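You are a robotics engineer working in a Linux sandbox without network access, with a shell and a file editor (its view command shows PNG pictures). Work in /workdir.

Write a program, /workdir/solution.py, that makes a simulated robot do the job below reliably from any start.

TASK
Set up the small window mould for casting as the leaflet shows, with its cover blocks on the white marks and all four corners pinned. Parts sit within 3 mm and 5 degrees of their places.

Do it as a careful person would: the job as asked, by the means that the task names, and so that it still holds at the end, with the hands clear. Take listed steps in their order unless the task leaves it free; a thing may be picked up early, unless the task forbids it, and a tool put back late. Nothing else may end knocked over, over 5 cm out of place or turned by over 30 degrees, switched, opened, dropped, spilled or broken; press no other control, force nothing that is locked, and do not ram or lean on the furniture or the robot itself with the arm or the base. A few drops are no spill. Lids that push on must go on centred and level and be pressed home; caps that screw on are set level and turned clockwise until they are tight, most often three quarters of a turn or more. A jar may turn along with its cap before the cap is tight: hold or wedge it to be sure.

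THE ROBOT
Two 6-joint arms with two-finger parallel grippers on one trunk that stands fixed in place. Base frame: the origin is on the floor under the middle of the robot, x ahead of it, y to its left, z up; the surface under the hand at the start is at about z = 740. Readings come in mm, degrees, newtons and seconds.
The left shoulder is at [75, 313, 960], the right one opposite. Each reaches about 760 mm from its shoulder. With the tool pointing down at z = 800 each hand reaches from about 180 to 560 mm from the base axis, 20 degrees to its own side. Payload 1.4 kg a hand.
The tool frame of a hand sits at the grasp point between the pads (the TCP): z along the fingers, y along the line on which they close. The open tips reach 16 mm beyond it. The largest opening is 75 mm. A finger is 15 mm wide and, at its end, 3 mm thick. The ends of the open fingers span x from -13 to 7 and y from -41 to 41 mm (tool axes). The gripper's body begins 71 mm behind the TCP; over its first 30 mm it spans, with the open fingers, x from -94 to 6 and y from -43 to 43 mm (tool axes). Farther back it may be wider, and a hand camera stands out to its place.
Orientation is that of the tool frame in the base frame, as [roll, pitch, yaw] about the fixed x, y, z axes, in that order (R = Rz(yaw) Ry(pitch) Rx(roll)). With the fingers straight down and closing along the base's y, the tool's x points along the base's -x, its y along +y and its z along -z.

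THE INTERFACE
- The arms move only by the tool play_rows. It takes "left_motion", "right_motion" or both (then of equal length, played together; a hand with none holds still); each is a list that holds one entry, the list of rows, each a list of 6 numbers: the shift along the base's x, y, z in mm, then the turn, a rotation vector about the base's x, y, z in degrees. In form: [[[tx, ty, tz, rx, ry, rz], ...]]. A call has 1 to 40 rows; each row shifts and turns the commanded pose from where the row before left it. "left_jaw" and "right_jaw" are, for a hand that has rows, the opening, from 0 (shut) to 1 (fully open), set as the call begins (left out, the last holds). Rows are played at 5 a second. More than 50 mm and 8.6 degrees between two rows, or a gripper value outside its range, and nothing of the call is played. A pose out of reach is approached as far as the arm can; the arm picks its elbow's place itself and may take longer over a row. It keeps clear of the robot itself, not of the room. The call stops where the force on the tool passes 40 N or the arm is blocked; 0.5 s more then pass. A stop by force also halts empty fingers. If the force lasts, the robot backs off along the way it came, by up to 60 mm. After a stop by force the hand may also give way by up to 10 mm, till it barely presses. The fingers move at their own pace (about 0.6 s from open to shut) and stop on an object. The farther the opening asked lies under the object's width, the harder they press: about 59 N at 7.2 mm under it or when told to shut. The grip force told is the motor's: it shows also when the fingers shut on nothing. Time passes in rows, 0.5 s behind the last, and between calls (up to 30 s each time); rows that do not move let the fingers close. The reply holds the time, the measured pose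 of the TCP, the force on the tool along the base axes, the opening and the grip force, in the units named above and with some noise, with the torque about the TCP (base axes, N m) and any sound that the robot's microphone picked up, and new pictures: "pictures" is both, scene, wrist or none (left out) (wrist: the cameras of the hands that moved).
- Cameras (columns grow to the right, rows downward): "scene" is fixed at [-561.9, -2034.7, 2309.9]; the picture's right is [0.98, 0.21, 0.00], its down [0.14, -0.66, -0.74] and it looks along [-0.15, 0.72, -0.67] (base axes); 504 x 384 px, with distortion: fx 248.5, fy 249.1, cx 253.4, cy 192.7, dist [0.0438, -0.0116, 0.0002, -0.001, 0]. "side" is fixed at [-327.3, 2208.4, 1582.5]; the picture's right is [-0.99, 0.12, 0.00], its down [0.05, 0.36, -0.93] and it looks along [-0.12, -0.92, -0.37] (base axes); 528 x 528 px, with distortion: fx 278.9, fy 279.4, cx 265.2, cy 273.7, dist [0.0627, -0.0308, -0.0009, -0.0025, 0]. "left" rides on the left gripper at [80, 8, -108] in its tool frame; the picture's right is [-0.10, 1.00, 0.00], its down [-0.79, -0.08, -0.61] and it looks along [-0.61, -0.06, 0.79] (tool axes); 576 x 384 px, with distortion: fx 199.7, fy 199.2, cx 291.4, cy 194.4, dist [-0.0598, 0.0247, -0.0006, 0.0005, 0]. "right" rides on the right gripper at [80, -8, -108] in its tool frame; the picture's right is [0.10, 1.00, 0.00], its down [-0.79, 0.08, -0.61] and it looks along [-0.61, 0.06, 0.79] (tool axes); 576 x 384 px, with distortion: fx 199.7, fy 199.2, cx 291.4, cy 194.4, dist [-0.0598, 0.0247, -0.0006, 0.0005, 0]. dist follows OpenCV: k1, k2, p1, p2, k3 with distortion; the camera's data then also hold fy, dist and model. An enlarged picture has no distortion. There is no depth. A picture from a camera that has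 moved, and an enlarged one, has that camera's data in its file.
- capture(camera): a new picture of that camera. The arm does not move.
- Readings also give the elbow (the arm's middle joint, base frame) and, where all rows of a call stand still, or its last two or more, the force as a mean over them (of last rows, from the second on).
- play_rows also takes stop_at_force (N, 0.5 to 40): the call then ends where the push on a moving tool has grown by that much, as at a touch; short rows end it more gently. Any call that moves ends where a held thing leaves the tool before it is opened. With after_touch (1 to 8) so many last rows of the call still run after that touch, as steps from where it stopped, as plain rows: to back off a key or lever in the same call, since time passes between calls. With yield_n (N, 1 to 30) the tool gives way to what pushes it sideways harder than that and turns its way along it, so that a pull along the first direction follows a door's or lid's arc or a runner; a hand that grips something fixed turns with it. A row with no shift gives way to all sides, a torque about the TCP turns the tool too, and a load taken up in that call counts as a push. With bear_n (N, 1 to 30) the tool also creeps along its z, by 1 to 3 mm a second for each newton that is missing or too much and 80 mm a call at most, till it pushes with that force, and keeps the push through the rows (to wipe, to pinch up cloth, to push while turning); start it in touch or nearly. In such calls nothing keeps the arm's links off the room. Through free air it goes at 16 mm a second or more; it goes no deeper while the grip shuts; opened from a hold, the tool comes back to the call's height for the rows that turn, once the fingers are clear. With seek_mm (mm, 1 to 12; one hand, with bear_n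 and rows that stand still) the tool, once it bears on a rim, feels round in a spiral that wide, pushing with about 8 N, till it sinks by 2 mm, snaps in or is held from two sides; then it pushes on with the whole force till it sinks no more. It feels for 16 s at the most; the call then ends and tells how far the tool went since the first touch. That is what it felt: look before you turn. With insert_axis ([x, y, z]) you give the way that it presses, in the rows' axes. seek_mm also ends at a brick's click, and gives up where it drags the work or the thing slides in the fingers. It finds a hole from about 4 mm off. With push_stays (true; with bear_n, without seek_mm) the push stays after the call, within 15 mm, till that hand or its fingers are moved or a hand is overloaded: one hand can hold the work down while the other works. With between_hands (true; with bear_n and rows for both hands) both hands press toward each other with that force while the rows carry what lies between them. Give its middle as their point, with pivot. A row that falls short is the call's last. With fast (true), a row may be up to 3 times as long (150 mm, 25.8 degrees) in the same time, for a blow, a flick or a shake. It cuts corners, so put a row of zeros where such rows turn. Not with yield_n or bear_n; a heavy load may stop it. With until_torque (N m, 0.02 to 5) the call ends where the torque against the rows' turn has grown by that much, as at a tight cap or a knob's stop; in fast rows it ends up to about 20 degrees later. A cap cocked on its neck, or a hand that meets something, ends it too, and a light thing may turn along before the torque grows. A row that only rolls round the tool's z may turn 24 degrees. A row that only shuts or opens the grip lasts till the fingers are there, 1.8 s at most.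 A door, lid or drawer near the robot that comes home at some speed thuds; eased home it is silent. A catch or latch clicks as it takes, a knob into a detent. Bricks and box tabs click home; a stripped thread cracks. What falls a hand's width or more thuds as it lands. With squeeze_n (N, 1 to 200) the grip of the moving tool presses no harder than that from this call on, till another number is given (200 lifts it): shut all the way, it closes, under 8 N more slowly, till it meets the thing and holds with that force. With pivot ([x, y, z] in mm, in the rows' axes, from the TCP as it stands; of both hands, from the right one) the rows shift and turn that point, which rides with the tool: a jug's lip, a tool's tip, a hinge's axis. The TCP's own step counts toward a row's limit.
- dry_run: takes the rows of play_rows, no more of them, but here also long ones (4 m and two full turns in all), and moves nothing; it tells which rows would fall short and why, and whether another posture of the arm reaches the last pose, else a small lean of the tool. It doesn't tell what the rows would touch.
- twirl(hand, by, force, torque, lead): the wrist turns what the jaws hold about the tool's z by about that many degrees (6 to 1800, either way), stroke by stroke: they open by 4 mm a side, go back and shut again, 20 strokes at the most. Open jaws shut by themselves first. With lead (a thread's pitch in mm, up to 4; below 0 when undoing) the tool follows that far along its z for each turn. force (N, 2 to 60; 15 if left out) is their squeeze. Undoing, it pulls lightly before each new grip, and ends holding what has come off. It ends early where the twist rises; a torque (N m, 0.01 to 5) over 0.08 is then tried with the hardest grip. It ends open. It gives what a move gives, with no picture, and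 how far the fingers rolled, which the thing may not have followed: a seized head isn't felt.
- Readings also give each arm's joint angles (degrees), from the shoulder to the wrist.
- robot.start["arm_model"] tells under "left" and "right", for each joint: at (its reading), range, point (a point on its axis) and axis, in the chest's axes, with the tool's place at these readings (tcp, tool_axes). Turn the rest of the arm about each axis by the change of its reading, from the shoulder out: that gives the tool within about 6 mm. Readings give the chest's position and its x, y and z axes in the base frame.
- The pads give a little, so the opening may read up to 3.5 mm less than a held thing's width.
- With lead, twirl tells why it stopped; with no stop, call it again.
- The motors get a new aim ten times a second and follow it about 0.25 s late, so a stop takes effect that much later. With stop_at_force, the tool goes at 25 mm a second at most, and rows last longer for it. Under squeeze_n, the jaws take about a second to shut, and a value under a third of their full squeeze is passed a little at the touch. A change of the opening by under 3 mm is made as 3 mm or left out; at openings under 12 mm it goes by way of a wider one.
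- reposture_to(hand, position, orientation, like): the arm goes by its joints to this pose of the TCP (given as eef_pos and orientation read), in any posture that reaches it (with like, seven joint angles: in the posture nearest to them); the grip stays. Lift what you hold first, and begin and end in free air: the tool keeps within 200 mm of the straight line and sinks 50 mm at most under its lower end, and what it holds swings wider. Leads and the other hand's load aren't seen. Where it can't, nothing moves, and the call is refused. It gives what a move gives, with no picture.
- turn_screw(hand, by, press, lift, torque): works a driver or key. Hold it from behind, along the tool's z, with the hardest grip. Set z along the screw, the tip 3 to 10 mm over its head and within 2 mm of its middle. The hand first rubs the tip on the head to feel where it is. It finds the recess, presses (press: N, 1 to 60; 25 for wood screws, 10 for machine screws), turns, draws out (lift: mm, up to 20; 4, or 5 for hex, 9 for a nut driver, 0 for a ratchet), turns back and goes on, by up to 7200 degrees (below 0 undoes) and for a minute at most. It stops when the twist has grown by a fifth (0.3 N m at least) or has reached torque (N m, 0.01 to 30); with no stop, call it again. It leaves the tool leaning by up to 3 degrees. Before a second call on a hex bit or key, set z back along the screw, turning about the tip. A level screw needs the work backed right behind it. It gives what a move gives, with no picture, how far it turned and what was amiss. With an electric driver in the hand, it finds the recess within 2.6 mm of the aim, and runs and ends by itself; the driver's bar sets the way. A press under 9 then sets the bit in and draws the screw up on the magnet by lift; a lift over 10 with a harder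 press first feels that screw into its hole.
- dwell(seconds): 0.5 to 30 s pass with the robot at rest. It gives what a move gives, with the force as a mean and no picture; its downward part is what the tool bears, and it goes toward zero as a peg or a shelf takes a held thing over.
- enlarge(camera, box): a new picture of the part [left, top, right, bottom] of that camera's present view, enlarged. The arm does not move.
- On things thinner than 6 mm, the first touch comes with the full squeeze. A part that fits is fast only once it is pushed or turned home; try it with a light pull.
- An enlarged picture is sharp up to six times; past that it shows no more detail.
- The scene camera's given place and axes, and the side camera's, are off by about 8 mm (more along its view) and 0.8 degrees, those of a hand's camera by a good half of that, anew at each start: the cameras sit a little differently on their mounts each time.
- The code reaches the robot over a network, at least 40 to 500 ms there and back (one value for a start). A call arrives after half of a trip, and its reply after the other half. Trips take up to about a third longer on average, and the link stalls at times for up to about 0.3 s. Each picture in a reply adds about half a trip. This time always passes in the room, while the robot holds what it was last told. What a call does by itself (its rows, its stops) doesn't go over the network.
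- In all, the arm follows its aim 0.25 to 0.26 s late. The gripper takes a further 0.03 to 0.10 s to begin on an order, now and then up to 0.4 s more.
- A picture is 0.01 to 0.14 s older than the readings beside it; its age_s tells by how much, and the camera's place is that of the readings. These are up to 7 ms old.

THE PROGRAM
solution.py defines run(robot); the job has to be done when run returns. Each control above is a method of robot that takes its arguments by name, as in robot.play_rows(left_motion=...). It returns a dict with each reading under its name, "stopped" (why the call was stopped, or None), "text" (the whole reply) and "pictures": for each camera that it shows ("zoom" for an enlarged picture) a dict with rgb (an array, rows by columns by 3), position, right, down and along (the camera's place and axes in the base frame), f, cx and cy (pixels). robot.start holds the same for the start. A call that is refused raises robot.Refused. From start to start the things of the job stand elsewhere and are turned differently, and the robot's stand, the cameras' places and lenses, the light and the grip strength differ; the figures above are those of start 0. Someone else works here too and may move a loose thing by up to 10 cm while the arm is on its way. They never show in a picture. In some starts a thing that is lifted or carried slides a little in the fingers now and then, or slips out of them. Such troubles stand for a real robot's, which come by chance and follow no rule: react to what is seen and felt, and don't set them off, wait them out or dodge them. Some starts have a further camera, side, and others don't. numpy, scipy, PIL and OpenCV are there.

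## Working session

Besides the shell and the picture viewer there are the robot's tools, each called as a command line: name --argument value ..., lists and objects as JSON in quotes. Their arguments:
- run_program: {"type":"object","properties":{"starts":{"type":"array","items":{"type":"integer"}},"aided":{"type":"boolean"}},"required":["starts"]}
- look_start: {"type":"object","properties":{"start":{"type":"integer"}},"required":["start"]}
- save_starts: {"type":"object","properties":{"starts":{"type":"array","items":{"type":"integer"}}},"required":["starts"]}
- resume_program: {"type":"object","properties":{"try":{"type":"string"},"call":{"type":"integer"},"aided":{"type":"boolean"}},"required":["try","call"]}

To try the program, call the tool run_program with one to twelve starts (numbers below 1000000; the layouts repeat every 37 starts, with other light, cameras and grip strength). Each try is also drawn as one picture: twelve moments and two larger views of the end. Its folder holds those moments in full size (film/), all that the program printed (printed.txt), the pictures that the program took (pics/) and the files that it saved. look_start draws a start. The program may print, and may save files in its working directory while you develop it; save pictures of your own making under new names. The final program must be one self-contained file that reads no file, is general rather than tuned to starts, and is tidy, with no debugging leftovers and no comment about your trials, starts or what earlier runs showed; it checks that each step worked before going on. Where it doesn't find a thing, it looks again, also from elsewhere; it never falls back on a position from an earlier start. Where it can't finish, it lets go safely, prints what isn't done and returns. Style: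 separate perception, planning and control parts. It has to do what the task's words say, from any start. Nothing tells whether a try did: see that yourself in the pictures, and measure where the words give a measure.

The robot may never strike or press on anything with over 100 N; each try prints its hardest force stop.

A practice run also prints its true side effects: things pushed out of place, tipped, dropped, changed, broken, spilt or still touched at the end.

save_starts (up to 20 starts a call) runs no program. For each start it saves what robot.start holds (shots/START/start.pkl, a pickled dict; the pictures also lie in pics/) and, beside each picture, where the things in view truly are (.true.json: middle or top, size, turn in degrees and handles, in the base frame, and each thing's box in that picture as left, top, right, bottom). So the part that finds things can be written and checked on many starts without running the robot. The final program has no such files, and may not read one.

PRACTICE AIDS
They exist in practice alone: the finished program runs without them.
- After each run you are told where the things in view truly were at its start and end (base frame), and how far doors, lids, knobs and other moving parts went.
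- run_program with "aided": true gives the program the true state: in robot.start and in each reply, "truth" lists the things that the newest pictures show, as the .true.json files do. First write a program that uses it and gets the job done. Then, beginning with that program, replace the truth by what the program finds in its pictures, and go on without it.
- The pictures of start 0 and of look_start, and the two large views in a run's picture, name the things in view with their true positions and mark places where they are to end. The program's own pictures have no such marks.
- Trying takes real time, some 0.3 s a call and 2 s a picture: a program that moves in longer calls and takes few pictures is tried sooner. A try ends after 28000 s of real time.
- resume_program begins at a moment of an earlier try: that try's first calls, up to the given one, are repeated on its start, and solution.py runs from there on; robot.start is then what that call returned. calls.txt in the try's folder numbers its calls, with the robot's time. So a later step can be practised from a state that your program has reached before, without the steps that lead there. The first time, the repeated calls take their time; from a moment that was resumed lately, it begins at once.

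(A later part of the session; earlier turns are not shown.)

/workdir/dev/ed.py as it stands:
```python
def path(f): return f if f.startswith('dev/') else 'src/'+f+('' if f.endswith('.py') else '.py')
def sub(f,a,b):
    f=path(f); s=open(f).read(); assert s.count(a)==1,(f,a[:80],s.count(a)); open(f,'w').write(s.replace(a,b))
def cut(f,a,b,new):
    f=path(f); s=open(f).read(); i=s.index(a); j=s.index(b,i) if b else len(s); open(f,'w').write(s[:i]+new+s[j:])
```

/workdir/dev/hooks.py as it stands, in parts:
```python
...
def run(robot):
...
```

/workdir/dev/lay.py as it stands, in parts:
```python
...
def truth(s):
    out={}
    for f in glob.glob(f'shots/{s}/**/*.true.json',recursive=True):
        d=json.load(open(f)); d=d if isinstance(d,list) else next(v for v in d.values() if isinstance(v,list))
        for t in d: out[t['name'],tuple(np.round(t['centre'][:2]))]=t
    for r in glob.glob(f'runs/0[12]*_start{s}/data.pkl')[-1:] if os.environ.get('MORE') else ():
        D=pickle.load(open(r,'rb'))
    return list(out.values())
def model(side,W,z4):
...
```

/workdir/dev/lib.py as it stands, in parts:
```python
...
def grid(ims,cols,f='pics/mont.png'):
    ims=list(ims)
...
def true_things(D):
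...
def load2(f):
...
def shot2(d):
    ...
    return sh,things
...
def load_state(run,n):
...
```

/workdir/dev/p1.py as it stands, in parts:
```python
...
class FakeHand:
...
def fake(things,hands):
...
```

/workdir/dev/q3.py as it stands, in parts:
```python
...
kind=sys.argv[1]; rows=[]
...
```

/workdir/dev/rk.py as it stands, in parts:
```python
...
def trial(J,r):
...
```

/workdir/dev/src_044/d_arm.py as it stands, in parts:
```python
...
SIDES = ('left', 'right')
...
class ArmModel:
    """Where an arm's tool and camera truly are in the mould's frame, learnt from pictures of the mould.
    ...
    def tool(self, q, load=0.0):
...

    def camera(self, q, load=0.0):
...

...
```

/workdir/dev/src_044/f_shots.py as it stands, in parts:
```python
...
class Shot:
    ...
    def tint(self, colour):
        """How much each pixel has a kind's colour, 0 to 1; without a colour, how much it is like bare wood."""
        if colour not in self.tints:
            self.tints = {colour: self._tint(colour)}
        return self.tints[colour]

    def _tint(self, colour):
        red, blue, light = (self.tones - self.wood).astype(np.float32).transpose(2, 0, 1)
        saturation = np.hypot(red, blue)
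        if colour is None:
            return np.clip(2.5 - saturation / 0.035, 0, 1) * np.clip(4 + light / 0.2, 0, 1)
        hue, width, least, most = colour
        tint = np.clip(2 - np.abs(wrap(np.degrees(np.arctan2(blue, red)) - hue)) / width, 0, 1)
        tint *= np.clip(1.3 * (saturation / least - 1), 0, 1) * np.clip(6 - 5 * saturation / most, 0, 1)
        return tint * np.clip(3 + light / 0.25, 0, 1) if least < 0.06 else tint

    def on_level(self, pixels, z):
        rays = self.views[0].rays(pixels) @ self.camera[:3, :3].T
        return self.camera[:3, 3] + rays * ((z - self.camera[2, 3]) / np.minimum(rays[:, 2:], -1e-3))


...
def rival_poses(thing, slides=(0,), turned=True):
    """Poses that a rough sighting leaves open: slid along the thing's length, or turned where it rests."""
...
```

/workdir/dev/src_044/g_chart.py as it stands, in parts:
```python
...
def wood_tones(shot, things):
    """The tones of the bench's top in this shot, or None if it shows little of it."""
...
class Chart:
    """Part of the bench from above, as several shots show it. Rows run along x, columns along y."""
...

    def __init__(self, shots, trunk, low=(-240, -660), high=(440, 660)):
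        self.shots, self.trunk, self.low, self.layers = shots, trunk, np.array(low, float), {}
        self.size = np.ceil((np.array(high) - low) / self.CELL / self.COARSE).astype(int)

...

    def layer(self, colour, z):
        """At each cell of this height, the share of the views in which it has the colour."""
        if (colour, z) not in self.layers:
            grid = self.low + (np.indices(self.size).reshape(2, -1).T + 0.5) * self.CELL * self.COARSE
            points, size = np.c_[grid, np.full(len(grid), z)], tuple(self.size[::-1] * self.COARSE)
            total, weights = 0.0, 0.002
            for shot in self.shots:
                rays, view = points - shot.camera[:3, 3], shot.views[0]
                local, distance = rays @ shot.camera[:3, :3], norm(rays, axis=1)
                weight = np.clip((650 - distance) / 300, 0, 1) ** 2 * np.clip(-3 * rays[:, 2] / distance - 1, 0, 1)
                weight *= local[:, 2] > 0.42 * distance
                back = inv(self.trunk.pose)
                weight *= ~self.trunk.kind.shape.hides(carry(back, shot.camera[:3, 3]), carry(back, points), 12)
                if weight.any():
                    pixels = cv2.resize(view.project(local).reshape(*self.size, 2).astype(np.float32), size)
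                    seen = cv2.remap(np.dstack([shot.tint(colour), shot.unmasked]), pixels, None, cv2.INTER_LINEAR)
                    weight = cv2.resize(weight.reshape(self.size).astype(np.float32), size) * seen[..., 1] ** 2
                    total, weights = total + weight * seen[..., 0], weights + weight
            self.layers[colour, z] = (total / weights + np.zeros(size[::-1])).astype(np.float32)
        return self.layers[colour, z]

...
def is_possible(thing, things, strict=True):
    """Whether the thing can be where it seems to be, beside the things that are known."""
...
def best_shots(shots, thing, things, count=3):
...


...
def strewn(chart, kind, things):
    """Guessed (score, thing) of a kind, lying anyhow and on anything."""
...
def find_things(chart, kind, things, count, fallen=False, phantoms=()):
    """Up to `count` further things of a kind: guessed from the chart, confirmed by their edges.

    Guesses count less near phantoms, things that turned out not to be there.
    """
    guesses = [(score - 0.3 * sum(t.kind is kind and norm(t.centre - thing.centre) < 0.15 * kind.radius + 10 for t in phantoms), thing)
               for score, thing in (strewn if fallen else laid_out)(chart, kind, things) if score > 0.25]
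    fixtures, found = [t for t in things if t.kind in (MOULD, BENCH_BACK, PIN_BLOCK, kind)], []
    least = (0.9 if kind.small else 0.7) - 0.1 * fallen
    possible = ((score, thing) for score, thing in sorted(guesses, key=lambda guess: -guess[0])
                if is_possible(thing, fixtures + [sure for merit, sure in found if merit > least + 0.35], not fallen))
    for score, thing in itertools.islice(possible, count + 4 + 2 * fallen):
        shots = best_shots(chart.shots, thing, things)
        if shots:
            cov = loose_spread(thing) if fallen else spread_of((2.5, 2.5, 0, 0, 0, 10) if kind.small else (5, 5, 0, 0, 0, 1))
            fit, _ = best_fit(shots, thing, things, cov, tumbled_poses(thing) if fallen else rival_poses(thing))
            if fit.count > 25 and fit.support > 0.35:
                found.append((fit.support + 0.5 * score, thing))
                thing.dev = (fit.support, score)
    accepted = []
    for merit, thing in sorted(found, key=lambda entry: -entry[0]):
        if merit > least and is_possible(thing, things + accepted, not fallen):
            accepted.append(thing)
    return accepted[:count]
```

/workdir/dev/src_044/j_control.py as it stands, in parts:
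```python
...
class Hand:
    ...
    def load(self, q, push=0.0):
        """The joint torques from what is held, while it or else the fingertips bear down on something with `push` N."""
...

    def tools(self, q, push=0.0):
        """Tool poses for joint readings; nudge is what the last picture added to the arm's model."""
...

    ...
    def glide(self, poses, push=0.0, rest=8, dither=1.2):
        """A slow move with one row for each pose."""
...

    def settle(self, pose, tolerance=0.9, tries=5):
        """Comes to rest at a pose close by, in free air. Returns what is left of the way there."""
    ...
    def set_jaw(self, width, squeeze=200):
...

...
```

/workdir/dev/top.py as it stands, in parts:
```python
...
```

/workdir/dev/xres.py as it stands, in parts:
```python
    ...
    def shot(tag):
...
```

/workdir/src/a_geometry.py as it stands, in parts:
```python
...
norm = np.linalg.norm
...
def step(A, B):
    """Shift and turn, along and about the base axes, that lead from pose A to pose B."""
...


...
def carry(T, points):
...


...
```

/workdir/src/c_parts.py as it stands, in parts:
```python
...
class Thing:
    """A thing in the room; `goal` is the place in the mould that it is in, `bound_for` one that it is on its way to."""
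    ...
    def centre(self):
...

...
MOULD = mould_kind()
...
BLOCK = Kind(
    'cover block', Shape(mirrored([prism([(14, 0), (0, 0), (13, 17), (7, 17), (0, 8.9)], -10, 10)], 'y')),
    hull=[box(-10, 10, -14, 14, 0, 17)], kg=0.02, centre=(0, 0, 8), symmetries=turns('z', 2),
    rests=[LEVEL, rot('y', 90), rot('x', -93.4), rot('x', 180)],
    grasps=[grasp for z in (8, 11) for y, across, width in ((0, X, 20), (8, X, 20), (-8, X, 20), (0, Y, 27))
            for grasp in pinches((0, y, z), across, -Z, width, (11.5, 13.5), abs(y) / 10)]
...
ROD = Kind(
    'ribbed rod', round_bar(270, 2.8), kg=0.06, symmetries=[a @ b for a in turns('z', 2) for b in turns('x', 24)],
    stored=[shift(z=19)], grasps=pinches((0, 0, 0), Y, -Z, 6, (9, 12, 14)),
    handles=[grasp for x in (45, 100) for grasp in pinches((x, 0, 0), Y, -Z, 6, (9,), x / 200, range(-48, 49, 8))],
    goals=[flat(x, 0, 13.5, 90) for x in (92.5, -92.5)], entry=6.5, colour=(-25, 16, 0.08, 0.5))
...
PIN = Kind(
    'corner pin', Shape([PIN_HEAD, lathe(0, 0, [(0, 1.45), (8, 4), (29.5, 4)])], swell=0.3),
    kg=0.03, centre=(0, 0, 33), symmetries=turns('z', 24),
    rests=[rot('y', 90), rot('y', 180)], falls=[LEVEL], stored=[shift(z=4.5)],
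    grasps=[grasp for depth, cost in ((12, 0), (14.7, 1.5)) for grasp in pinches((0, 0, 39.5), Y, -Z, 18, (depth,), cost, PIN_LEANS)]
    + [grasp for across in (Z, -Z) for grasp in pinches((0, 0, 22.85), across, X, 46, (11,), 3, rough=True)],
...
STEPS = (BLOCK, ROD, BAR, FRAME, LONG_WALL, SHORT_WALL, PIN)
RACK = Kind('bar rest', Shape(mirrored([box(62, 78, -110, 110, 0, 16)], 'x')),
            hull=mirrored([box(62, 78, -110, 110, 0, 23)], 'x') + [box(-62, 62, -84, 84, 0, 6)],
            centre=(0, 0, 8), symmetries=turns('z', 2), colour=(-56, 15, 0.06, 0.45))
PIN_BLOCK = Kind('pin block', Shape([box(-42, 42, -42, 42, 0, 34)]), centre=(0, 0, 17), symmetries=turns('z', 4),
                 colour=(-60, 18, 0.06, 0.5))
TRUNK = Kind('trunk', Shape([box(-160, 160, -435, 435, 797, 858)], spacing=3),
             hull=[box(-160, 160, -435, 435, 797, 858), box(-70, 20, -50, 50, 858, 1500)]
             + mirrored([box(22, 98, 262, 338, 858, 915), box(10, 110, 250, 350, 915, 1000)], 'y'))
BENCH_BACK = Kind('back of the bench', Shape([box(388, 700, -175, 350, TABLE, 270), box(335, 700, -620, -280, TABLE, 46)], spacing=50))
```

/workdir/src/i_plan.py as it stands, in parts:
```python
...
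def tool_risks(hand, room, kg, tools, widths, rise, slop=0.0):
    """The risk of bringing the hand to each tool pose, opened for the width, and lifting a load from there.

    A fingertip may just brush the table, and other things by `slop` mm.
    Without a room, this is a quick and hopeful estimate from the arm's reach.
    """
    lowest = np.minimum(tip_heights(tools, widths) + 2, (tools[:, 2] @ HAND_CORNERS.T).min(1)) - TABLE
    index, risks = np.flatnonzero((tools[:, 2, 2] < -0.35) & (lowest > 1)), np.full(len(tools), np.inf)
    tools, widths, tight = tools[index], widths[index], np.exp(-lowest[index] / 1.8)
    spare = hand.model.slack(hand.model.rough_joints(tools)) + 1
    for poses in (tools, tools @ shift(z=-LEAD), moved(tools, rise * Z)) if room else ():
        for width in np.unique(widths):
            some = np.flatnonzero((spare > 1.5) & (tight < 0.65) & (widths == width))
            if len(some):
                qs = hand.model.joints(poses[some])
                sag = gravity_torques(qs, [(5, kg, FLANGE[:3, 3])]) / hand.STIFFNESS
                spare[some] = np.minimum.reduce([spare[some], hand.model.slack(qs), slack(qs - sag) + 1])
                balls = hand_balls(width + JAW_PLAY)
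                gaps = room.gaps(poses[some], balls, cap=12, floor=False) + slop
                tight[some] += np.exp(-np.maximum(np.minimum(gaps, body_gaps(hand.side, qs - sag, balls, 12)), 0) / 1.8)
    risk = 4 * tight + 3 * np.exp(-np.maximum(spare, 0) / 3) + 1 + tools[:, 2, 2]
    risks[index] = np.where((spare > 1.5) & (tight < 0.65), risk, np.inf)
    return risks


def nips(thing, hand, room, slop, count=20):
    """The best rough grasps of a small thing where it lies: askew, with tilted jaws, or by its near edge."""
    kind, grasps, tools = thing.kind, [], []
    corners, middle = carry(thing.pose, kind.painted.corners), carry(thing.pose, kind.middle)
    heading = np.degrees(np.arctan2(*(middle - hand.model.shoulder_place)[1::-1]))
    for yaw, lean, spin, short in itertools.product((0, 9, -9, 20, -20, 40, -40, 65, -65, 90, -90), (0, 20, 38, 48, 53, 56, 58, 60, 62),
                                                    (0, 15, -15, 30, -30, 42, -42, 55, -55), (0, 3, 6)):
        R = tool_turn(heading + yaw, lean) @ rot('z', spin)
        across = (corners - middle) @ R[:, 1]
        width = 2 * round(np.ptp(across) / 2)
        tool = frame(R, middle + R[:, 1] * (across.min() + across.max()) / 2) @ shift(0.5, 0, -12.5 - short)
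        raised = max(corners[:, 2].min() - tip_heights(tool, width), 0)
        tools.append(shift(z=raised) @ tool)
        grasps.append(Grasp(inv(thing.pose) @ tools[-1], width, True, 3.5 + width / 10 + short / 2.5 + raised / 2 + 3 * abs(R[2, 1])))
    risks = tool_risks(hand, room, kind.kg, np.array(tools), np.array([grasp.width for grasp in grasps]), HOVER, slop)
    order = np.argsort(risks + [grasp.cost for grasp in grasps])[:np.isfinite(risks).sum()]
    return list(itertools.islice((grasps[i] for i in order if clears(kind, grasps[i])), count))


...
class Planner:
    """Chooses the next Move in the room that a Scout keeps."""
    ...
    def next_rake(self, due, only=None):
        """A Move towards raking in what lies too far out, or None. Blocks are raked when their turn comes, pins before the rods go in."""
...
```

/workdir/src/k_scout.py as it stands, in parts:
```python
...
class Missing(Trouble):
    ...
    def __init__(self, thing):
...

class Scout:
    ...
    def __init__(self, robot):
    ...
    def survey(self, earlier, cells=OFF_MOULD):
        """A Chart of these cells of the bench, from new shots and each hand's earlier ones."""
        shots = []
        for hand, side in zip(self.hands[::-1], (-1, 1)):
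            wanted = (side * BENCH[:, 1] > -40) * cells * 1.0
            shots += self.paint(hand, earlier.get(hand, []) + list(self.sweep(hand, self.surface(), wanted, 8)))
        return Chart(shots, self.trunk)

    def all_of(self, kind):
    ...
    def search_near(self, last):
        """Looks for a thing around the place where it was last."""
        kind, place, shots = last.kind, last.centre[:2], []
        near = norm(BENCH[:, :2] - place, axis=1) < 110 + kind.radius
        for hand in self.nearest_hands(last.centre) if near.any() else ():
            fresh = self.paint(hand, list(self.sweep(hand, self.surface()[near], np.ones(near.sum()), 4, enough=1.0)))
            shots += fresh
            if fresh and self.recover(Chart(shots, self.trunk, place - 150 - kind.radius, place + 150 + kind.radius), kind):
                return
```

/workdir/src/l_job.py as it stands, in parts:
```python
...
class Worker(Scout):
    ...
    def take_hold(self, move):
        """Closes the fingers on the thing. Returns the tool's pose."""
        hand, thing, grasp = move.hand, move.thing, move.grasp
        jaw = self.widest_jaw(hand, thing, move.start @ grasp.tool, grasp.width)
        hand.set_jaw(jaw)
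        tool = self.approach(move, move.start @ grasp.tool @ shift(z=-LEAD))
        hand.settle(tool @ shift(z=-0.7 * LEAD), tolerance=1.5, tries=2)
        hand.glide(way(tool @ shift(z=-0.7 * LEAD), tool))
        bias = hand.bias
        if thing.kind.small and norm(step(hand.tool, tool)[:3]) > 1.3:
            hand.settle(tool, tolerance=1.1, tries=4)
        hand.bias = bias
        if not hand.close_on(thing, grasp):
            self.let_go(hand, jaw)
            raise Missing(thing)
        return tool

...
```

View /workdir/pics/mont.png

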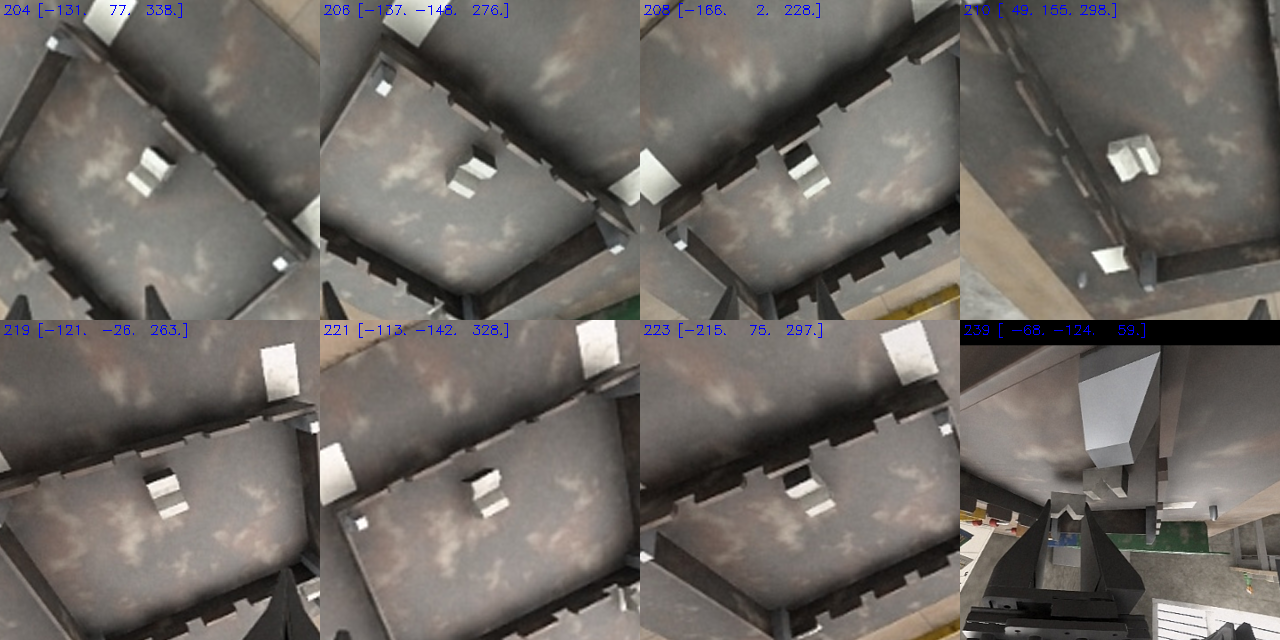

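```bash
cd /workdir; cat > dev/ee.py <<'EOF'
from ed import *
f='f_shots.py'
sub(f,'''        return tint * np.clip(3 + light / 0.25, 0, 1) if least < 0.06 else tint
''','''        if least >= 0.06:
            return tint
        around = cv2.medianBlur(np.clip(128 + 100 * light, 0, 255).astype(np.uint8), 31) / 100 - 1.28
        return tint * np.clip((light - np.where(around < -0.2, around + 0.1, -0.75)) / 0.25, 0, 1)
''')
sub(f,'''        """How much each pixel has a kind's colour, 0 to 1; without a colour, how much it is like bare wood."""''','''        """How much each pixel has a kind's colour, 0 to 1; without a colour, how much it is like bare wood.

        Grey parts share their hue with the mould's dark plate, so there they also have to be brighter than what is around.
        """''')
f='g_chart.py'
sub(f,'''    def __init__(self, shots, trunk, low=(-240, -660), high=(440, 660)):
        self.shots, self.trunk, self.low, self.layers = shots, trunk, np.array(low, float), {}
''','''    def __init__(self, shots, things, low=(-240, -660), high=(440, 660)):
        self.shots, self.things, self.trunk, self.low, self.layers = shots, list(things), things[0], np.array(low, float), {}
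''')
sub(f,'''    def layer(self, colour, z):''','''    def unobscured(self, eye, colour, z):
        """1 at the cells of this height that no known thing hides from the eye, nor backs with its own colour."""
        clear = np.ones(self.size * self.COARSE, np.float32)
        for thing in (thing for thing in self.things if thing.kind.colour):
            for solid in (carry(thing.pose, solid) for solid in thing.kind.painted.solids):
                if thing.kind.colour is not colour:
                    solid = np.c_[solid[:, :2], np.maximum(solid[:, 2], z)] if solid[:, 2].max() > z + 4 else solid[:0]
                if len(solid) and solid[:, 2].max() < eye[2] - 40:
                    shadow = eye[:2] + (solid - eye)[:, :2] * (z - eye[2]) / (solid - eye)[:, 2:]
                    cv2.fillConvexPoly(clear, cv2.convexHull(((shadow - self.low) / self.CELL)[:, ::-1].astype(np.int32)), 0)
        return clear

    def layer(self, colour, z):''')
sub(f,'''* seen[..., 1] ** 2
''','''* seen[..., 1] ** 2
                    weight *= self.unobscured(shot.camera[:3, 3], colour, z)
''')
f='k_scout.py'
sub(f,'return Chart(shots, self.trunk)','return Chart(shots, self.things)')
sub(f,'Chart(shots, self.trunk, place','Chart(shots, self.things, place')
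EOF
cp -r src dev/src_045; python dev/ee.py
cat > dev/sr.py <<'EOF'
# offline search: python dev/sr.py RUN kind x,y n n n
import sys; sys.path.insert(0,'dev')
from lib import *
def search(run,kind,place,ns,show=True):
    S,D=load2('runs/'+run); shots=[]; wood={}
    for d in D['shots'][:45]:
        if d.get('fixed'):
            sh,th=shot2(d); w=wood_tones(sh,th)
            if w is not None: wood.setdefault(d['side'],[]).append(w)
    for n in ns:
        sh,things=shot2(S[n]); sh.wood=np.median(wood[S[n]['side']],0); shots.append(sh)
    place=np.array(place,float); t0=time.time(); C=Chart(shots,things,place-150-kind.radius,place+150+kind.radius)
    G=sorted(strewn(C,kind,things),key=lambda g:-g[0]); print(run,'guesses',[(round(float(s),2),*t.centre.round().astype(int).tolist()) for s,t in G[:7]])
    print('   found',[(*t.centre.round().astype(int).tolist(),*np.round(t.dev,2).tolist()) for t in find_things(C,kind,things,3,True)],f'{time.time()-t0:.1f}s')
    return [cv2.resize(np.dstack([l*255]*3).astype(np.uint8)[::-1,::-1],(320,320)) for (c,z),l in list(C.layers.items())[:4]]
if __name__=='__main__':
    ims=search('045_start15',BLOCK,(-8,11),(204,206,208,210))+search('045_start15',BLOCK,(-8,11),(219,221,223))+search('045_start32',PIN,(211,265),(77,79,81,83))+search('045_start32',PIN,(211,265),(121,123,125,127))
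    grid(ims,4)
EOF
python dev/sr.py; sed -n '/^class Shape/,/def distance/p' src/b_shape.py | head -30
```

```text
045_start15 guesses [(0.94, -96, -99, 8), (0.91, -93, 98, 8), (0.73, 132, 171, 8), (0.65, 129, 91, 8), (0.63, 124, 121, 8), (0.63, 134, 123, 8), (0.61, 87, 171, 8)]
   found [(-37, -5, 8, 0.89, 0.61), (-93, 102, 9, 0.71, 0.91), (-100, -91, 14, 0.58, 0.94)] 33.3s
045_start15 guesses [(0.95, -93, -99, 8), (0.74, -93, 98, 8), (0.73, 132, 171, 8), (0.64, 122, 163, 8), (0.64, -13, 168, 8), (0.64, 134, 123, 8), (0.63, 87, 171, 8)]
   found [(-100, -95, 15, 0.51, 0.95), (-96, 97, 9, 0.55, 0.74), (124, 95, 8, 0.62, 0.6)] 33.6s
045_start32 guesses [(0.87, 280, 238, 4), (0.4, 255, 246, 38)]
   found [] 1.9s
045_start32 guesses [(0.84, 280, 238, 4), (0.55, 255, 246, 38)]
   found [(254, 252, 37, 0.67, 0.55)] 1.8s
class Shape:
    """A rigid thing: convex solids, outlines drawn on them and upright bores, with points along all edges.

    A bore is (index of its solid, x, y, lower z, upper z, radius). swell is by about how many mm the real
    thing may look fatter or thinner. Of an endless shape only the edges along x are used.
    """

    def __init__(self, solids, outlines=(), bores=(), spacing=1.0, swell=0.1, endless=False):
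        self.bores, self.swell, self.endless = bores, swell, endless
        outlines = list(outlines) + [ring(x, y, z, radius) for _, x, y, *ends, radius in bores for z in ends]
        self.corners = np.vstack(list(solids) + list(outlines))
        self.solids, self.planes = list(solids), []
        self.middles, self.radii = (np.array(column) for column in zip(*map(ball_round, solids)))
        self.middle, self.radius = ball_round(self.corners)
        edges, first = [], 0
        for corners in solids:
            edges += self._add_solid(corners, first)
            first += len(corners)
        for line in outlines:
            for i in range(len(line)):
                edges.append((first + i, first + (i + 1) % len(line), np.zeros(3), np.zeros(3), False))
            first += len(line)
        self._sample(edges, spacing)

    def _add_solid(self, corners, first):
        hull = ConvexHull(corners)
        self.planes.append(hull.equations[np.unique(hull.equations.round(4), axis=0, return_index=True)[1]])
        edges = []
        for f, (triangle, neighbours) in enumerate(zip(hull.simplices, hull.neighbors)):
            for k, g in enumerate(neighbours):
```

View /workdir/pics/mont.png

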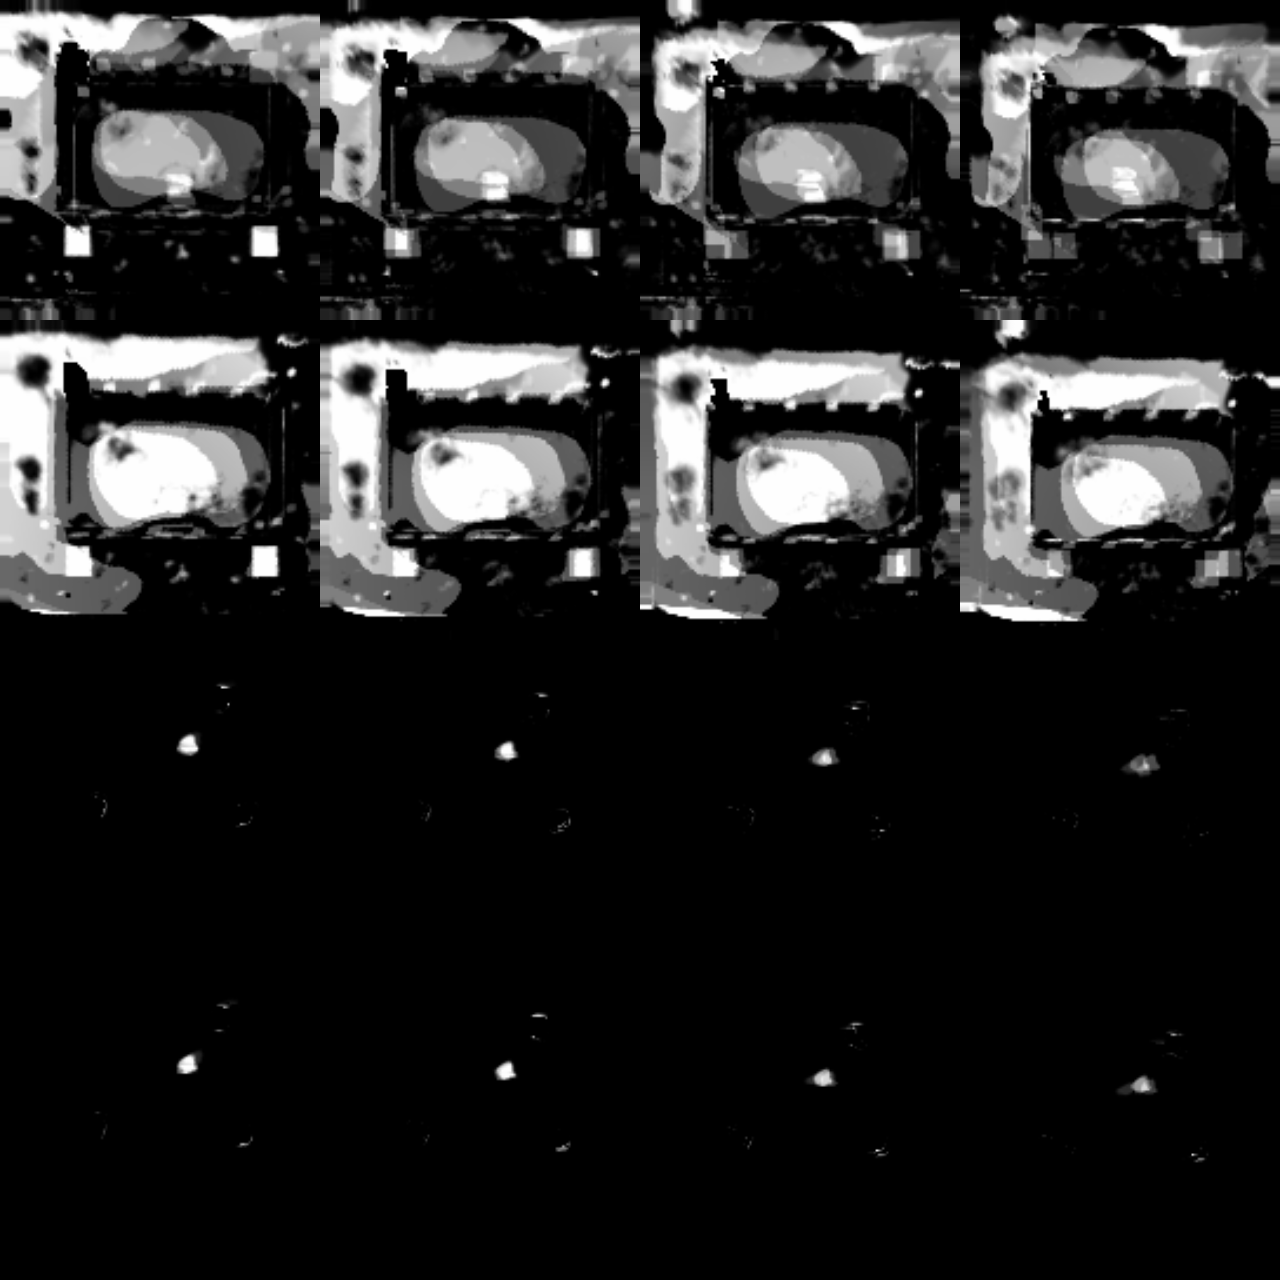

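```bash
cd /workdir; sed -n '/^def fix_camera/,$p' src/f_shots.py
```

```text
def fix_camera(shot, things, widen=2.0):
    """Measures the camera's place against the mould and the parts that are in it. Tells whether that worked."""
    marks = [t for t in things if t.kind is MOULD or (t.goal is not None and t.kind in (FRAME, LONG_WALL, SHORT_WALL))]
    cov = shot.cov * widen ** 2
    for _ in range(2 if np.sqrt(np.trace(cov[:3, :3])) > 12 else 1):
        back = inv(shot.camera)
        sights = [sight for t in marks for sight in shot.sights(
            t.kind.shape, lambda x, seen=back @ t.pose: inv(twist(x)) @ seen, shot.blockers(things, t), gap=4)]
        fit = Fit(sights, cov)
        if fit.count < 80 or fit.support < 0.45:
            return False
        shot.camera, shot.cov = shot.camera @ twist(fit.x), fit.cov
        cov = np.diag([2, 2, 2, 0.6, 0.6, 0.6]) ** 2
    return True


def nudged(pose, centre, x):
    """The pose, shifted and turned about the centre by a twist along the world's axes."""
    return shift(*centre) @ twist(x) @ shift(*-centre) @ pose


def is_standing_pin(thing):
    return thing.kind is PIN and lean_of(thing.pose) < 20


def spread_of(sigmas, axes=np.eye(3)):
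    """The covariance of a twist along the world's axes, from standard deviations along other axes."""
    root = np.kron(np.eye(2), axes) * (np.array(sigmas) + 0.01)
    return root @ root.T


def doubt(cov):
    """The standard deviation of a place, in the direction in which it is known worst."""
    return np.sqrt(np.linalg.eigvalsh(cov[:3, :3])[-1])


def fit_thing(shots, thing, things, cov, search):
    """The Fit of a twist about the thing's centre that lays it on the shots' edges."""
    pose, centre = thing.pose, thing.centre
    return Fit([sight for shot in shots for sight in shot.sights(
        thing.kind.shape, lambda x, back=inv(shot.camera): back @ nudged(pose, centre, x), shot.blockers(things, thing),
        gap=2.0 if thing.kind.small else 3.0)], cov, search)


def best_fit(shots, thing, things, cov, starts):
    """Gives the thing the pose that explains the edges best. Returns the Fit and the start that led there.

    A wide search can be lured away by strong edges nearby, so a narrow one is a rival to it.
    """
    tried = []
    for start, shares in [(starts[0], (0.1, 0.1))] + [(start, (1.0, 0.16)) for start in starts]:
        thing.pose = start
        for share, search in zip(shares, (True, False)):
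            fit = fit_thing(shots, thing, things, share * cov, search)
            thing.pose = nudged(thing.pose, thing.centre, fit.x)
        tried.append((fit, start, thing.pose))
        if len(starts) == 1 and thing.kind.small and fit.support > 0.88:
            break
    fit, start, thing.pose = max(tried, key=lambda entry: entry[0].score)
    return fit, start


def rival_poses(thing, slides=(0,), turned=True):
    """Poses that a rough sighting leaves open: slid along the thing's length, or turned where it rests."""
    kind, yaws = thing.kind, (0,)
    if turned and kind.small and not is_standing_pin(thing):
        yaws = range(0, 180 if kind is BLOCK else 360, 30)
    elif turned and len(kind.symmetries) == 1:
        yaws = (0, 180)
    return [nudged(thing.pose @ shift(slide), carry(thing.pose, kind.middle), (0, 0, 0, 0, 0, yaw))
            for slide in (slides if kind in (LONG_WALL, SHORT_WALL) else (0,)) for yaw in yaws]


def tumbled_poses(thing):
    """The poses of a small thing in all the ways it can lie at its place; the rival poses of a large one."""
    kind = thing.kind
    if not kind.small:
        return rival_poses(thing, (0, -12, 12))
    place = np.r_[carry(thing.pose, kind.middle)[:2], carry(thing.pose, kind.painted.corners)[:, 2].min()]
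    poses = [thing.pose]
    for rest, yaw in itertools.product(kind.lies, range(0, 360, 30)):
        pose = flat(*place, yaw) @ shift(*-carry(rest, kind.middle)[:2]) @ rest
        if all(Thing(kind, pose).misfit(other)[1] > 5 for other in poses):
            poses.append(pose)
    return poses


def slipped_poses(thing, tool):
    """The poses of a held thing after it has slid or turned between the pads."""
    pads = tool @ shift(z=11)
    return [pads @ frame(rot('y', turn), (x, 0, z)) @ inv(pads) @ thing.pose
            for turn, x, z in itertools.product((0, 14, -14, 28, -28), (0, 7, -7), (0, 7, -7))]


def bar_ends(shot, thing, things):
    """For each end of a round bar that the shot shows: how far along its axis it is off, and the variance of that.

    The end is where the bar's side stops looking as it does farther in.
    """
    half, radius = thing.kind.shape.corners[:, :2].max(0)
    eye, beyond = carry(inv(thing.pose), shot.camera[:3, 3]), np.arange(-85, 50, 0.25)
    angles = np.arctan2(eye[2], eye[1]) + np.radians(np.linspace(-36, 36, 5))
    for sign in (1, -1):
        side = np.stack(np.broadcast_arrays(sign * (half + beyond[:, None]), radius * np.cos(angles), radius * np.sin(angles)), -1)
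        side = carry(thing.pose, side)
        unhidden, found = shot.shows(side[:, 2], things, thing), []
        for view in shot.views:
            local = carry(inv(view.stated) @ shot.views[0].stated @ inv(shot.camera), side)
            seen, pixels = unhidden & view.shows(local[:, 2]), view.project(local)
            red, green, blue = np.log(view.colours(pixels) + 8).transpose(2, 0, 1)
            looks = ndimage.gaussian_filter1d(np.dstack([red - green, blue - green, green / 4]), 1.5, axis=0)
            end = -45.0
            for _ in range(2):
                inner = seen & (beyond < end - 3) & (beyond > end - 30)
                if inner.sum() < 30:
                    break
                unlike = norm(looks - np.median(looks[inner], axis=0), axis=2).mean(1)
                evidence = np.clip(1 - unlike / (2 * np.percentile(unlike[inner], 75) + 0.035), -0.7, 0.7) * seen
                total = np.cumsum(evidence)
                k = np.argmax(total)
                end = beyond[k]
            else:
                if 40 < k < len(beyond) - 24 and seen[k - 16:k + 16].all() and total[k] - total[k + 20] > 4:
                    mm_per_pixel = 0.25 / norm(pixels[k + 1, 2] - pixels[k, 2])
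                    face = radius * max(sign * eye[0] - half, 0) / norm(eye[1:])
                    found.append((sign * (end - face), 0.3 + mm_per_pixel ** 2 + face ** 2))
        if found:
            yield min(found, key=lambda entry: entry[1])


def measure(shot, thing, things, cov, starts=None):
    """Corrects the thing's pose, whose covariance is cov, and the camera's by the edges of one shot.

    What the picture shows of their relative pose is shared out by how uncertain each is.
    Returns the Fit and the thing's new covariance.
    """
    A = adjoint(shift(*-thing.centre) @ shot.camera)
    both = cov + A @ shot.cov @ A.T
    fit, start = best_fit([shot], thing, things, both, starts or [thing.pose])
    seen, centre, gain = thing.pose, carry(start, thing.kind.centre), cov @ inv(both)
    thing.pose = nudged(start, centre, gain @ np.r_[thing.centre - centre, step(start, seen)[3:]])
    shot.camera = thing.pose @ inv(seen) @ shot.camera
    cov = cov - gain @ cov + gain @ inv(inv(both) + fit.information) @ gain.T
    ends = np.array(list(bar_ends(shot, thing, things) if thing.kind.shape.endless else ()))
    if len(ends):
        slide, weight = np.average(ends[:, 0], weights=1 / ends[:, 1], returned=True)
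        along = np.r_[thing.pose[:3, 0], 0, 0, 0]
        gain = cov @ along / (along @ both @ along + 1 / weight + (np.var(ends[:, 0]) if len(ends) == 2 else 1.5))
        thing.pose, cov = thing.pose @ shift(gain @ along * slide), cov - np.outer(gain, along @ cov)
    return fit, cov
```

```bash
cd /workdir; cat > dev/ee.py <<'EOF'
from ed import *
f='f_shots.py'
cut(f,"        around = cv2.medianBlur(np.clip(128","    def on_level","""        around = cv2.medianBlur(np.uint8(np.clip(128 + 100 * np.dstack([red, blue, light]), 0, 255)), 31) / 100 - 1.28
        darkest = np.where(np.hypot(around[..., 0], around[..., 1]) > 0.05, np.maximum(around[..., 2] + 0.05, -0.75), -0.75)
        return (tint * np.clip((light - darkest) / 0.25, 0, 1)).astype(np.float32)

""")
sub(f,"with the mould's dark plate, so there they also have to be brighter than what is around.","with the mould's plate, so off the wood they also have to be brighter than what is around.")
EOF
python dev/ee.py; cat > dev/q2.py <<'EOF'
import sys; sys.path.insert(0,'dev')
import sr; from sr import *
import lib
old=lib.best_fit
def bf(shots,thing,things,cov,starts):
    c=thing.centre; fit,s=old(shots,thing,things,cov,starts); print('      fit',c.round(),'->',thing.centre.round(),thing.pose[:3,2],len(starts),'n',fit.count,'sup %.2f'%fit.support,[s.n for s in shots],is_possible(thing,things,False)); return fit,s
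lib.best_fit=bf
ims=search('045_start15',BLOCK,(-8,11),(204,206,208,210))+search('045_start32',PIN,(211,265),(77,79,81,83))
grid(ims,4)
EOF
python dev/q2.py
```

```text
045_start15 guesses [(0.76, -96, -99, 8), (0.7, -93, 98, 8), (0.64, -36, -4, 8), (0.5, 99, -99, 8), (0.49, 129, 168, 8), (0.45, 87, -62, 40), (0.44, 94, -92, 8)]
      fit [-96. -99.   8.] -> [-100.  -91.   14.] [ 0.03  0.93 -0.37] 36 n 238 sup 0.58 [208, 206, 204] True
      fit [-93.  98.   8.] -> [-93. 102.   9.] [ 0.93 -0.02 -0.37] 36 n 173 sup 0.71 [204, 210, 206] True
      fit [-36.  -4.   8.] -> [-37.  -5.   8.] [0. 0. 1.] 36 n 284 sup 0.89 [208, 206, 210] True
      fit [ 99. -99.   8.] -> [108. -99.  11.] [ 0.44  0.9  -0.04] 36 n 143 sup 0.55 [210, 206, 204] True
      fit [129. 168.   8.] -> [133. 163.  14.] [-0.78 -0.61 -0.12] 36 n 136 sup 0.60 [208, 206] True
      fit [ 87. -62.  40.] -> [ 84. -61.  41.] [-0.45 -0.89  0.12] 36 n 174 sup 0.52 [206, 210, 204] True
      fit [ 94. -92.   8.] -> [ 96. -92.  17.] [ 0.1  -0.99 -0.08] 36 n 93 sup 0.62 [210, 206, 208] True
      fit [ 87. -72.  40.] -> [ 80. -70.  46.] [-1.    0.05 -0.08] 36 n 171 sup 0.52 [206, 210, 204] True
      fit [137. 173.   8.] -> [138. 168.  10.] [-0.87 -0.48 -0.11] 37 n 117 sup 0.57 [208, 206] True
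   found [(-37, -5, 8, 0.89, 0.64), (-93, 102, 9, 0.71, 0.7), (-100, -91, 14, 0.58, 0.76)] 30.8s
045_start32 guesses [(0.87, 280, 238, 4), (0.4, 255, 246, 38)]
      fit [255. 246.  38.] -> [258. 246.  38.] [-0.21  0.98 -0.06] 14 n 145 sup 0.59 [77, 81, 79] True
   found [] 1.8s
```

```bash
cd /workdir; cat > dev/ee.py <<'EOF'
from ed import *
f='g_chart.py'
sub(f,'''    possible = ((score, thing) for score, thing in sorted(guesses, key=lambda guess: -guess[0])
                if is_possible(thing, fixtures + [sure for merit, sure in found if merit > least + 0.35], not fallen))
    for score, thing in itertools.islice(possible, count + 4 + 2 * fallen):
        shots = best_shots(chart.shots, thing, things)
        if shots:
''','''    possible = ((score, thing) for score, thing in sorted(guesses, key=lambda guess: -guess[0])
                if any(is_possible(Thing(kind, pose), fixtures + sure, not fallen) for pose in rival_poses(thing)[::3]))
    for score, thing in itertools.islice(possible, count + 4 + 2 * fallen):
        shots = best_shots(chart.shots, thing, things)
        if shots and (not fallen or len(sure) < count - 2):
''')
sub(f,"fixtures, found = [t for t in things if t.kind in (MOULD, BENCH_BACK, PIN_BLOCK, kind)], []","fixtures, found, sure = [t for t in things if t.kind in (MOULD, BENCH_BACK, PIN_BLOCK, kind)], [], []")
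sub(f,'''                thing.dev = (fit.support, score)
''','''                sure += [thing] * int(found[-1][0] > least + 0.35 and fit.support > 0.75 * fallen)
                thing.dev = (fit.support, score)
''')
sub('c_parts.py',"for depth, cost in ((12, 0), (14.7, 1.5)) for grasp","for depth, cost in ((10.5, 0), (12.5, 0.6), (14.5, 3)) for grasp")
f='i_plan.py'
sub(f,"    risk = 4 * tight + 3 * np.exp(-np.maximum(spare, 0) / 3) + 1 + tools[:, 2, 2]\n","    risk = 4 * tight + 3 * np.exp(-np.maximum(spare, 0) / 3) + 1 + tools[:, 2, 2] + 8 * tools[:, 2, 1] ** 2 * (lowest[index] < 9)\n")
sub(f,"    A fingertip may just brush the table, and other things by `slop` mm.\n","    A fingertip may just brush the table, and other things by `slop` mm. Tilted jaws get little hold of what lies on the table.\n")
sub(f," + raised / 2 + 3 * abs(R[2, 1])))"," + raised / 2))")
f='l_job.py'
sub(f,'''        if thing.kind.small and norm(step(hand.tool, tool)[:3]) > 1.3:
            hand.settle(tool, tolerance=1.1, tries=4)
''','''        if thing.kind.small and norm(step(hand.tool, tool)[:3]) > 1.3 and norm(hand.settle(tool, 1.1, 3)[:3]) > 1.5:
            hand.set_jaw(grasp.width + 3.5)
            hand.glide(tool[None])
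''')
EOF
python dev/ee.py; python dev/q2.py | grep -v fit; cat dev/lay.py; cat dev/q3.py | head -40; ls shots | wc -l
```

```text
045_start15 guesses [(0.76, -96, -99, 8), (0.7, -93, 98, 8), (0.64, -36, -4, 8), (0.5, 99, -99, 8), (0.49, 129, 168, 8), (0.45, 87, -62, 40), (0.44, 94, -92, 8)]
   found [(-37, -5, 8, 0.89, 0.64), (-93, 102, 9, 0.71, 0.7), (-100, -91, 14, 0.58, 0.76)] 15.8s
045_start32 guesses [(0.87, 280, 238, 4), (0.4, 255, 246, 38)]
   found [(284, 235, 2, 0.93, 0.87)] 1.7s
from p1 import *
def truth(s):
    out={}
    for f in glob.glob(f'shots/{s}/**/*.true.json',recursive=True):
        d=json.load(open(f)); d=d if isinstance(d,list) else next(v for v in d.values() if isinstance(v,list))
        for t in d: out[t['name'],tuple(np.round(t['centre'][:2]))]=t
    for r in glob.glob(f'runs/0[12]*_start{s}/data.pkl')[-1:] if os.environ.get('MORE') else ():
        D=pickle.load(open(r,'rb'))
    return list(out.values())
def model(side,W,z4):
    M=ArmModel(side,np.eye(4)); M.robot_place=W; M.x=M.MEAN.copy(); M.x[9]=z4; M.x[:3]=0
    M.offset=(forward('right',M.MIDDLE)-forward('right',M.MIDDLE+M._bend(M.MIDDLE,0.0)*(0,0,1,1,1,1)))[:3,3]
    r,t=M.anchor(); M.x[:3]=r-carry(inv(W),t); return M
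if __name__=='__main__':
    for s in range(37):
        T=truth(s); c=collections.Counter(t['name'] for t in T)
        b=[t['centre'][:2] for t in T if t['name']=='mould pallet']
        far=sorted([(round(min(norm(np.array(t['centre'][:2])-(60,y)) for y in (300,-300))),t['name'].split()[-1],*map(int,t['centre'][:2])) for t in T if t['name'] in NAMES],reverse=True)
        print(s,b,[c[n] for n in NAMES],[f for f in far if f[0]>625])
import glob,re,sys,pickle,numpy as np
kind=sys.argv[1]; rows=[]
for d in sorted(glob.glob('runs/03[2-9]_start*')+glob.glob('runs/04*_start*')):
    if d[5:8]<(sys.argv[2] if len(sys.argv)>2 else '0'): continue
    L=open(d+'/log.txt').read().split('MOVE ')[1:]
    for b in L:
        m=re.match(r'(\d+) (\w+ \w+) (\w)\w+ risk(\S+) (\[.*?\]) lean(\d+) -> (\[.*?\]) lean(\d+) (\w+) grip(\[.*?\]) askew(\d)',b)
        if not m or kind not in m[2]: continue
        g=np.array(m[10][1:-1].split(),float); p=re.search(r'picked \d+ opening (\S+)',b); b0=b.split('STATE')[0]
        out='slip' if 'left the tool' in b0 or 'are empty' in b0 else 'ok' if p and 'picked' in b0 else 'reach' if "arm's reach" in b0 else 'MISS' if 'not where' in b0 else 'other'
        rows.append((int(m[11]),round(g[2]),int(m[6]),d[5:].replace('_start','/'),m[1],g,out,p[1] if p and 'picked' in b0 else ''))
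import collections
C=collections.defaultdict(list)
for r in rows: C[r[0],r[1],round(r[5][0])].append(f"{r[2]}"+('' if r[6]=='ok' else r[6]+f'({r[3]}:{r[4]})')+(':'+r[7] if r[7] else ''))
for k in sorted(C): print(k,' '.join(C[k]))
37
```

```bash
cd /workdir; cat > dev/cov.py <<'EOF'
# raking coverage over layouts: python dev/cov.py layout[:seed] ...
import sys; sys.path.insert(0,'dev')
from lay import *
import rk
def scene(s,seed):
    T=truth(s); D=dict(shots=[dict(truth=T)]); 
    if not any(t['name']=='mould pallet' for t in T): return None
    W,things=true_things(D); rng=np.random.default_rng(1000*seed+s)
    hands=[FakeHand(model(side,W,rng.normal()*Z4)) for side in SIDES]
    trunk=Thing(TRUNK,W); return fake([trunk,Thing(MOULD,np.eye(4)),Thing(BENCH_BACK,np.eye(4))]+things,hands)
Z4=2.2
if __name__=='__main__':
    ims=[]
    for a in sys.argv[1:]:
        s,_,seed=a.partition(':'); J=scene(int(s),int(seed or 0))
        if J is None: print(a,'no mould'); continue
        ims.append(rk.trial(J,a+' '+''.join(str(len(J.all_of(k))) for k in STEPS+(PIN_BLOCK,))))
    grid(ims,2,os.environ.get('OUT','pics/mont.png'))
EOF
cat > dev/q2.py <<'EOF'
import sys; sys.path.insert(0,'dev')
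from cov import *
print([round(model('left',np.eye(4),z).offset[0]) for z in (-4,-2,0,2,4)], ArmModel.MEAN[9], np.sqrt(np.diag(ArmModel.PRIOR))[9] if hasattr(ArmModel,'PRIOR') else [k for k in ArmModel.__dict__ if k.isupper()])
cs=[]
for d in glob.glob('runs/0[34][3457]_start*'):
    S=pickle.load(open(d+'/last.pkl','rb')); cs+=[(round(h['model']['offset'][0]),round(h['model']['x'][9],1)) for h in S['hands'] if 'offset' in h['model']]
print(sorted(set((int(a),float(b)) for a,b in cs)))
for s in range(37):
    J=scene(s,0); print(s,J and ''.join(str(len(J.all_of(k))) for k in STEPS+(PIN_BLOCK,RACK)),end=' | ')
import cProfile,pstats
J=load_state('044_start19',int(sorted(glob.glob(f'runs/044_start19/state*'))[0][-8:-4])); rk.place(J,BLOCK)
cProfile.run('Planner(J).next_rake(ROD)','/tmp/p.out'); pstats.Stats('/tmp/p.out').sort_stats('cumtime').print_stats(16)
EOF
export OMP_NUM_THREADS=1; python dev/q2.py 2>&1 | cut -c1-900 | grep -v '^$'
```

```text
[-17, -9, 0, 8, 16] 0.0 ['MEAN', 'SPREAD', 'PLAY', 'MID_ANGLES', 'MID_TORQUES', 'MIDDLE', 'DAMPING']
Traceback (most recent call last):
  File "/workdir/dev/q2.py", line 6, in <module>
    S=pickle.load(open(d+'/last.pkl','rb')); cs+=[(round(h['model']['offset'][0]),round(h['model']['x'][9],1)) for h in S['hands'] if 'offset' in h['model']]
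                  ~~~~^^^^^^^^^^^^^^^^^^^^
FileNotFoundError: [Errno 2] No such file or directory: 'runs/043_start5/last.pkl'
```

```bash
cd /workdir; sed -i "s#runs/0\[34\]\[3457\]_start\*'#runs/0[34][457]_start*'#" dev/q2.py; export OMP_NUM_THREADS=1; python dev/q2.py 2>&1 | cut -c1-1100 | grep -v '^$' | sed 's#/workdir/src/##'
```

```text
[-17, -9, 0, 8, 16] 0.0 ['MEAN', 'SPREAD', 'PLAY', 'MID_ANGLES', 'MID_TORQUES', 'MIDDLE', 'DAMPING']
[(-28, -7.4), (-21, -4.1), (-15, -4.2), (-14, -3.6), (-14, -3.2), (-13, -3.3), (-8, -2.2), (-4, -1.8), (-4, -1.0), (-2, -0.9), (-2, -0.8), (0, 0.4), (0, 0.7), (2, 1.2), (3, 1.0), (5, 0.2), (6, 1.1), (10, 1.8), (24, 5.4), (24, 5.5)]
0 None | 1 None | 2 None | 3 None | 4 None | 5 None | 6 None | 7 None | 8 None | 9 None | 10 None | 11 None | 12 None | 13 None | 14 None | 15 None | 16 None | 17 None | 18 None | 19 None | 20 None | 21 None | 22 None | 23 None | 24 None | 25 None | 26 None | 27 None | 28 None | 29 None | 30 None | 31 None | 32 None | 33 None | 34 None | 35 None | 36 None | Sun Dec 27 12:06:25 2026    /tmp/p.out
         4578304 function calls (4577745 primitive calls) in 29.129 seconds
   Ordered by: cumulative time
   List reduced from 258 to 16 due to restriction <16>
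   ncalls  tottime  percall  cumtime  percall filename:lineno(function)
        1    0.000    0.000   29.134   29.134 {built-in method builtins.exec}
        1    0.000    0.000   29.134   29.134 <string>:1(<module>)
        1    0.000    0.000   29.134   29.134 i_plan.py:315(next_rake)
    503/8    0.003    0.000   28.968    3.621 {built-in method builtins.min}
      3/1    0.000    0.000   28.965   28.965 i_plan.py:114(least_risky)
     65/3    0.000    0.000   28.964    9.655 i_plan.py:115(<genexpr>)
        3    0.001    0.000   28.964    9.655 i_plan.py:322(<genexpr>)
        2    0.112    0.056   28.963   14.482 i_plan.py:290(plan)
      397    0.730    0.002   12.364    0.031 i_plan.py:141(stand)
     1270    0.767    0.001   11.351    0.009 i_plan.py:38(tool_risks)
      162    0.019    0.000    7.056    0.044 i_plan.py:124(__init__)
      160    0.046    0.000    6.823    0.043 i_plan.py:265(awkwardness)
     3049    3.729    0.001    6.817    0.002 h_room.py:43(gaps)
      158    0.002    0.000    6.771    0.043 i_plan.py:268(burden)
     1802    0.012    0.000    6.369    0.004 i_plan.py:295(<genexpr>)
     1800    0.638    0.000    6.356    0.004 i_plan.py:271(random_stroke)
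```

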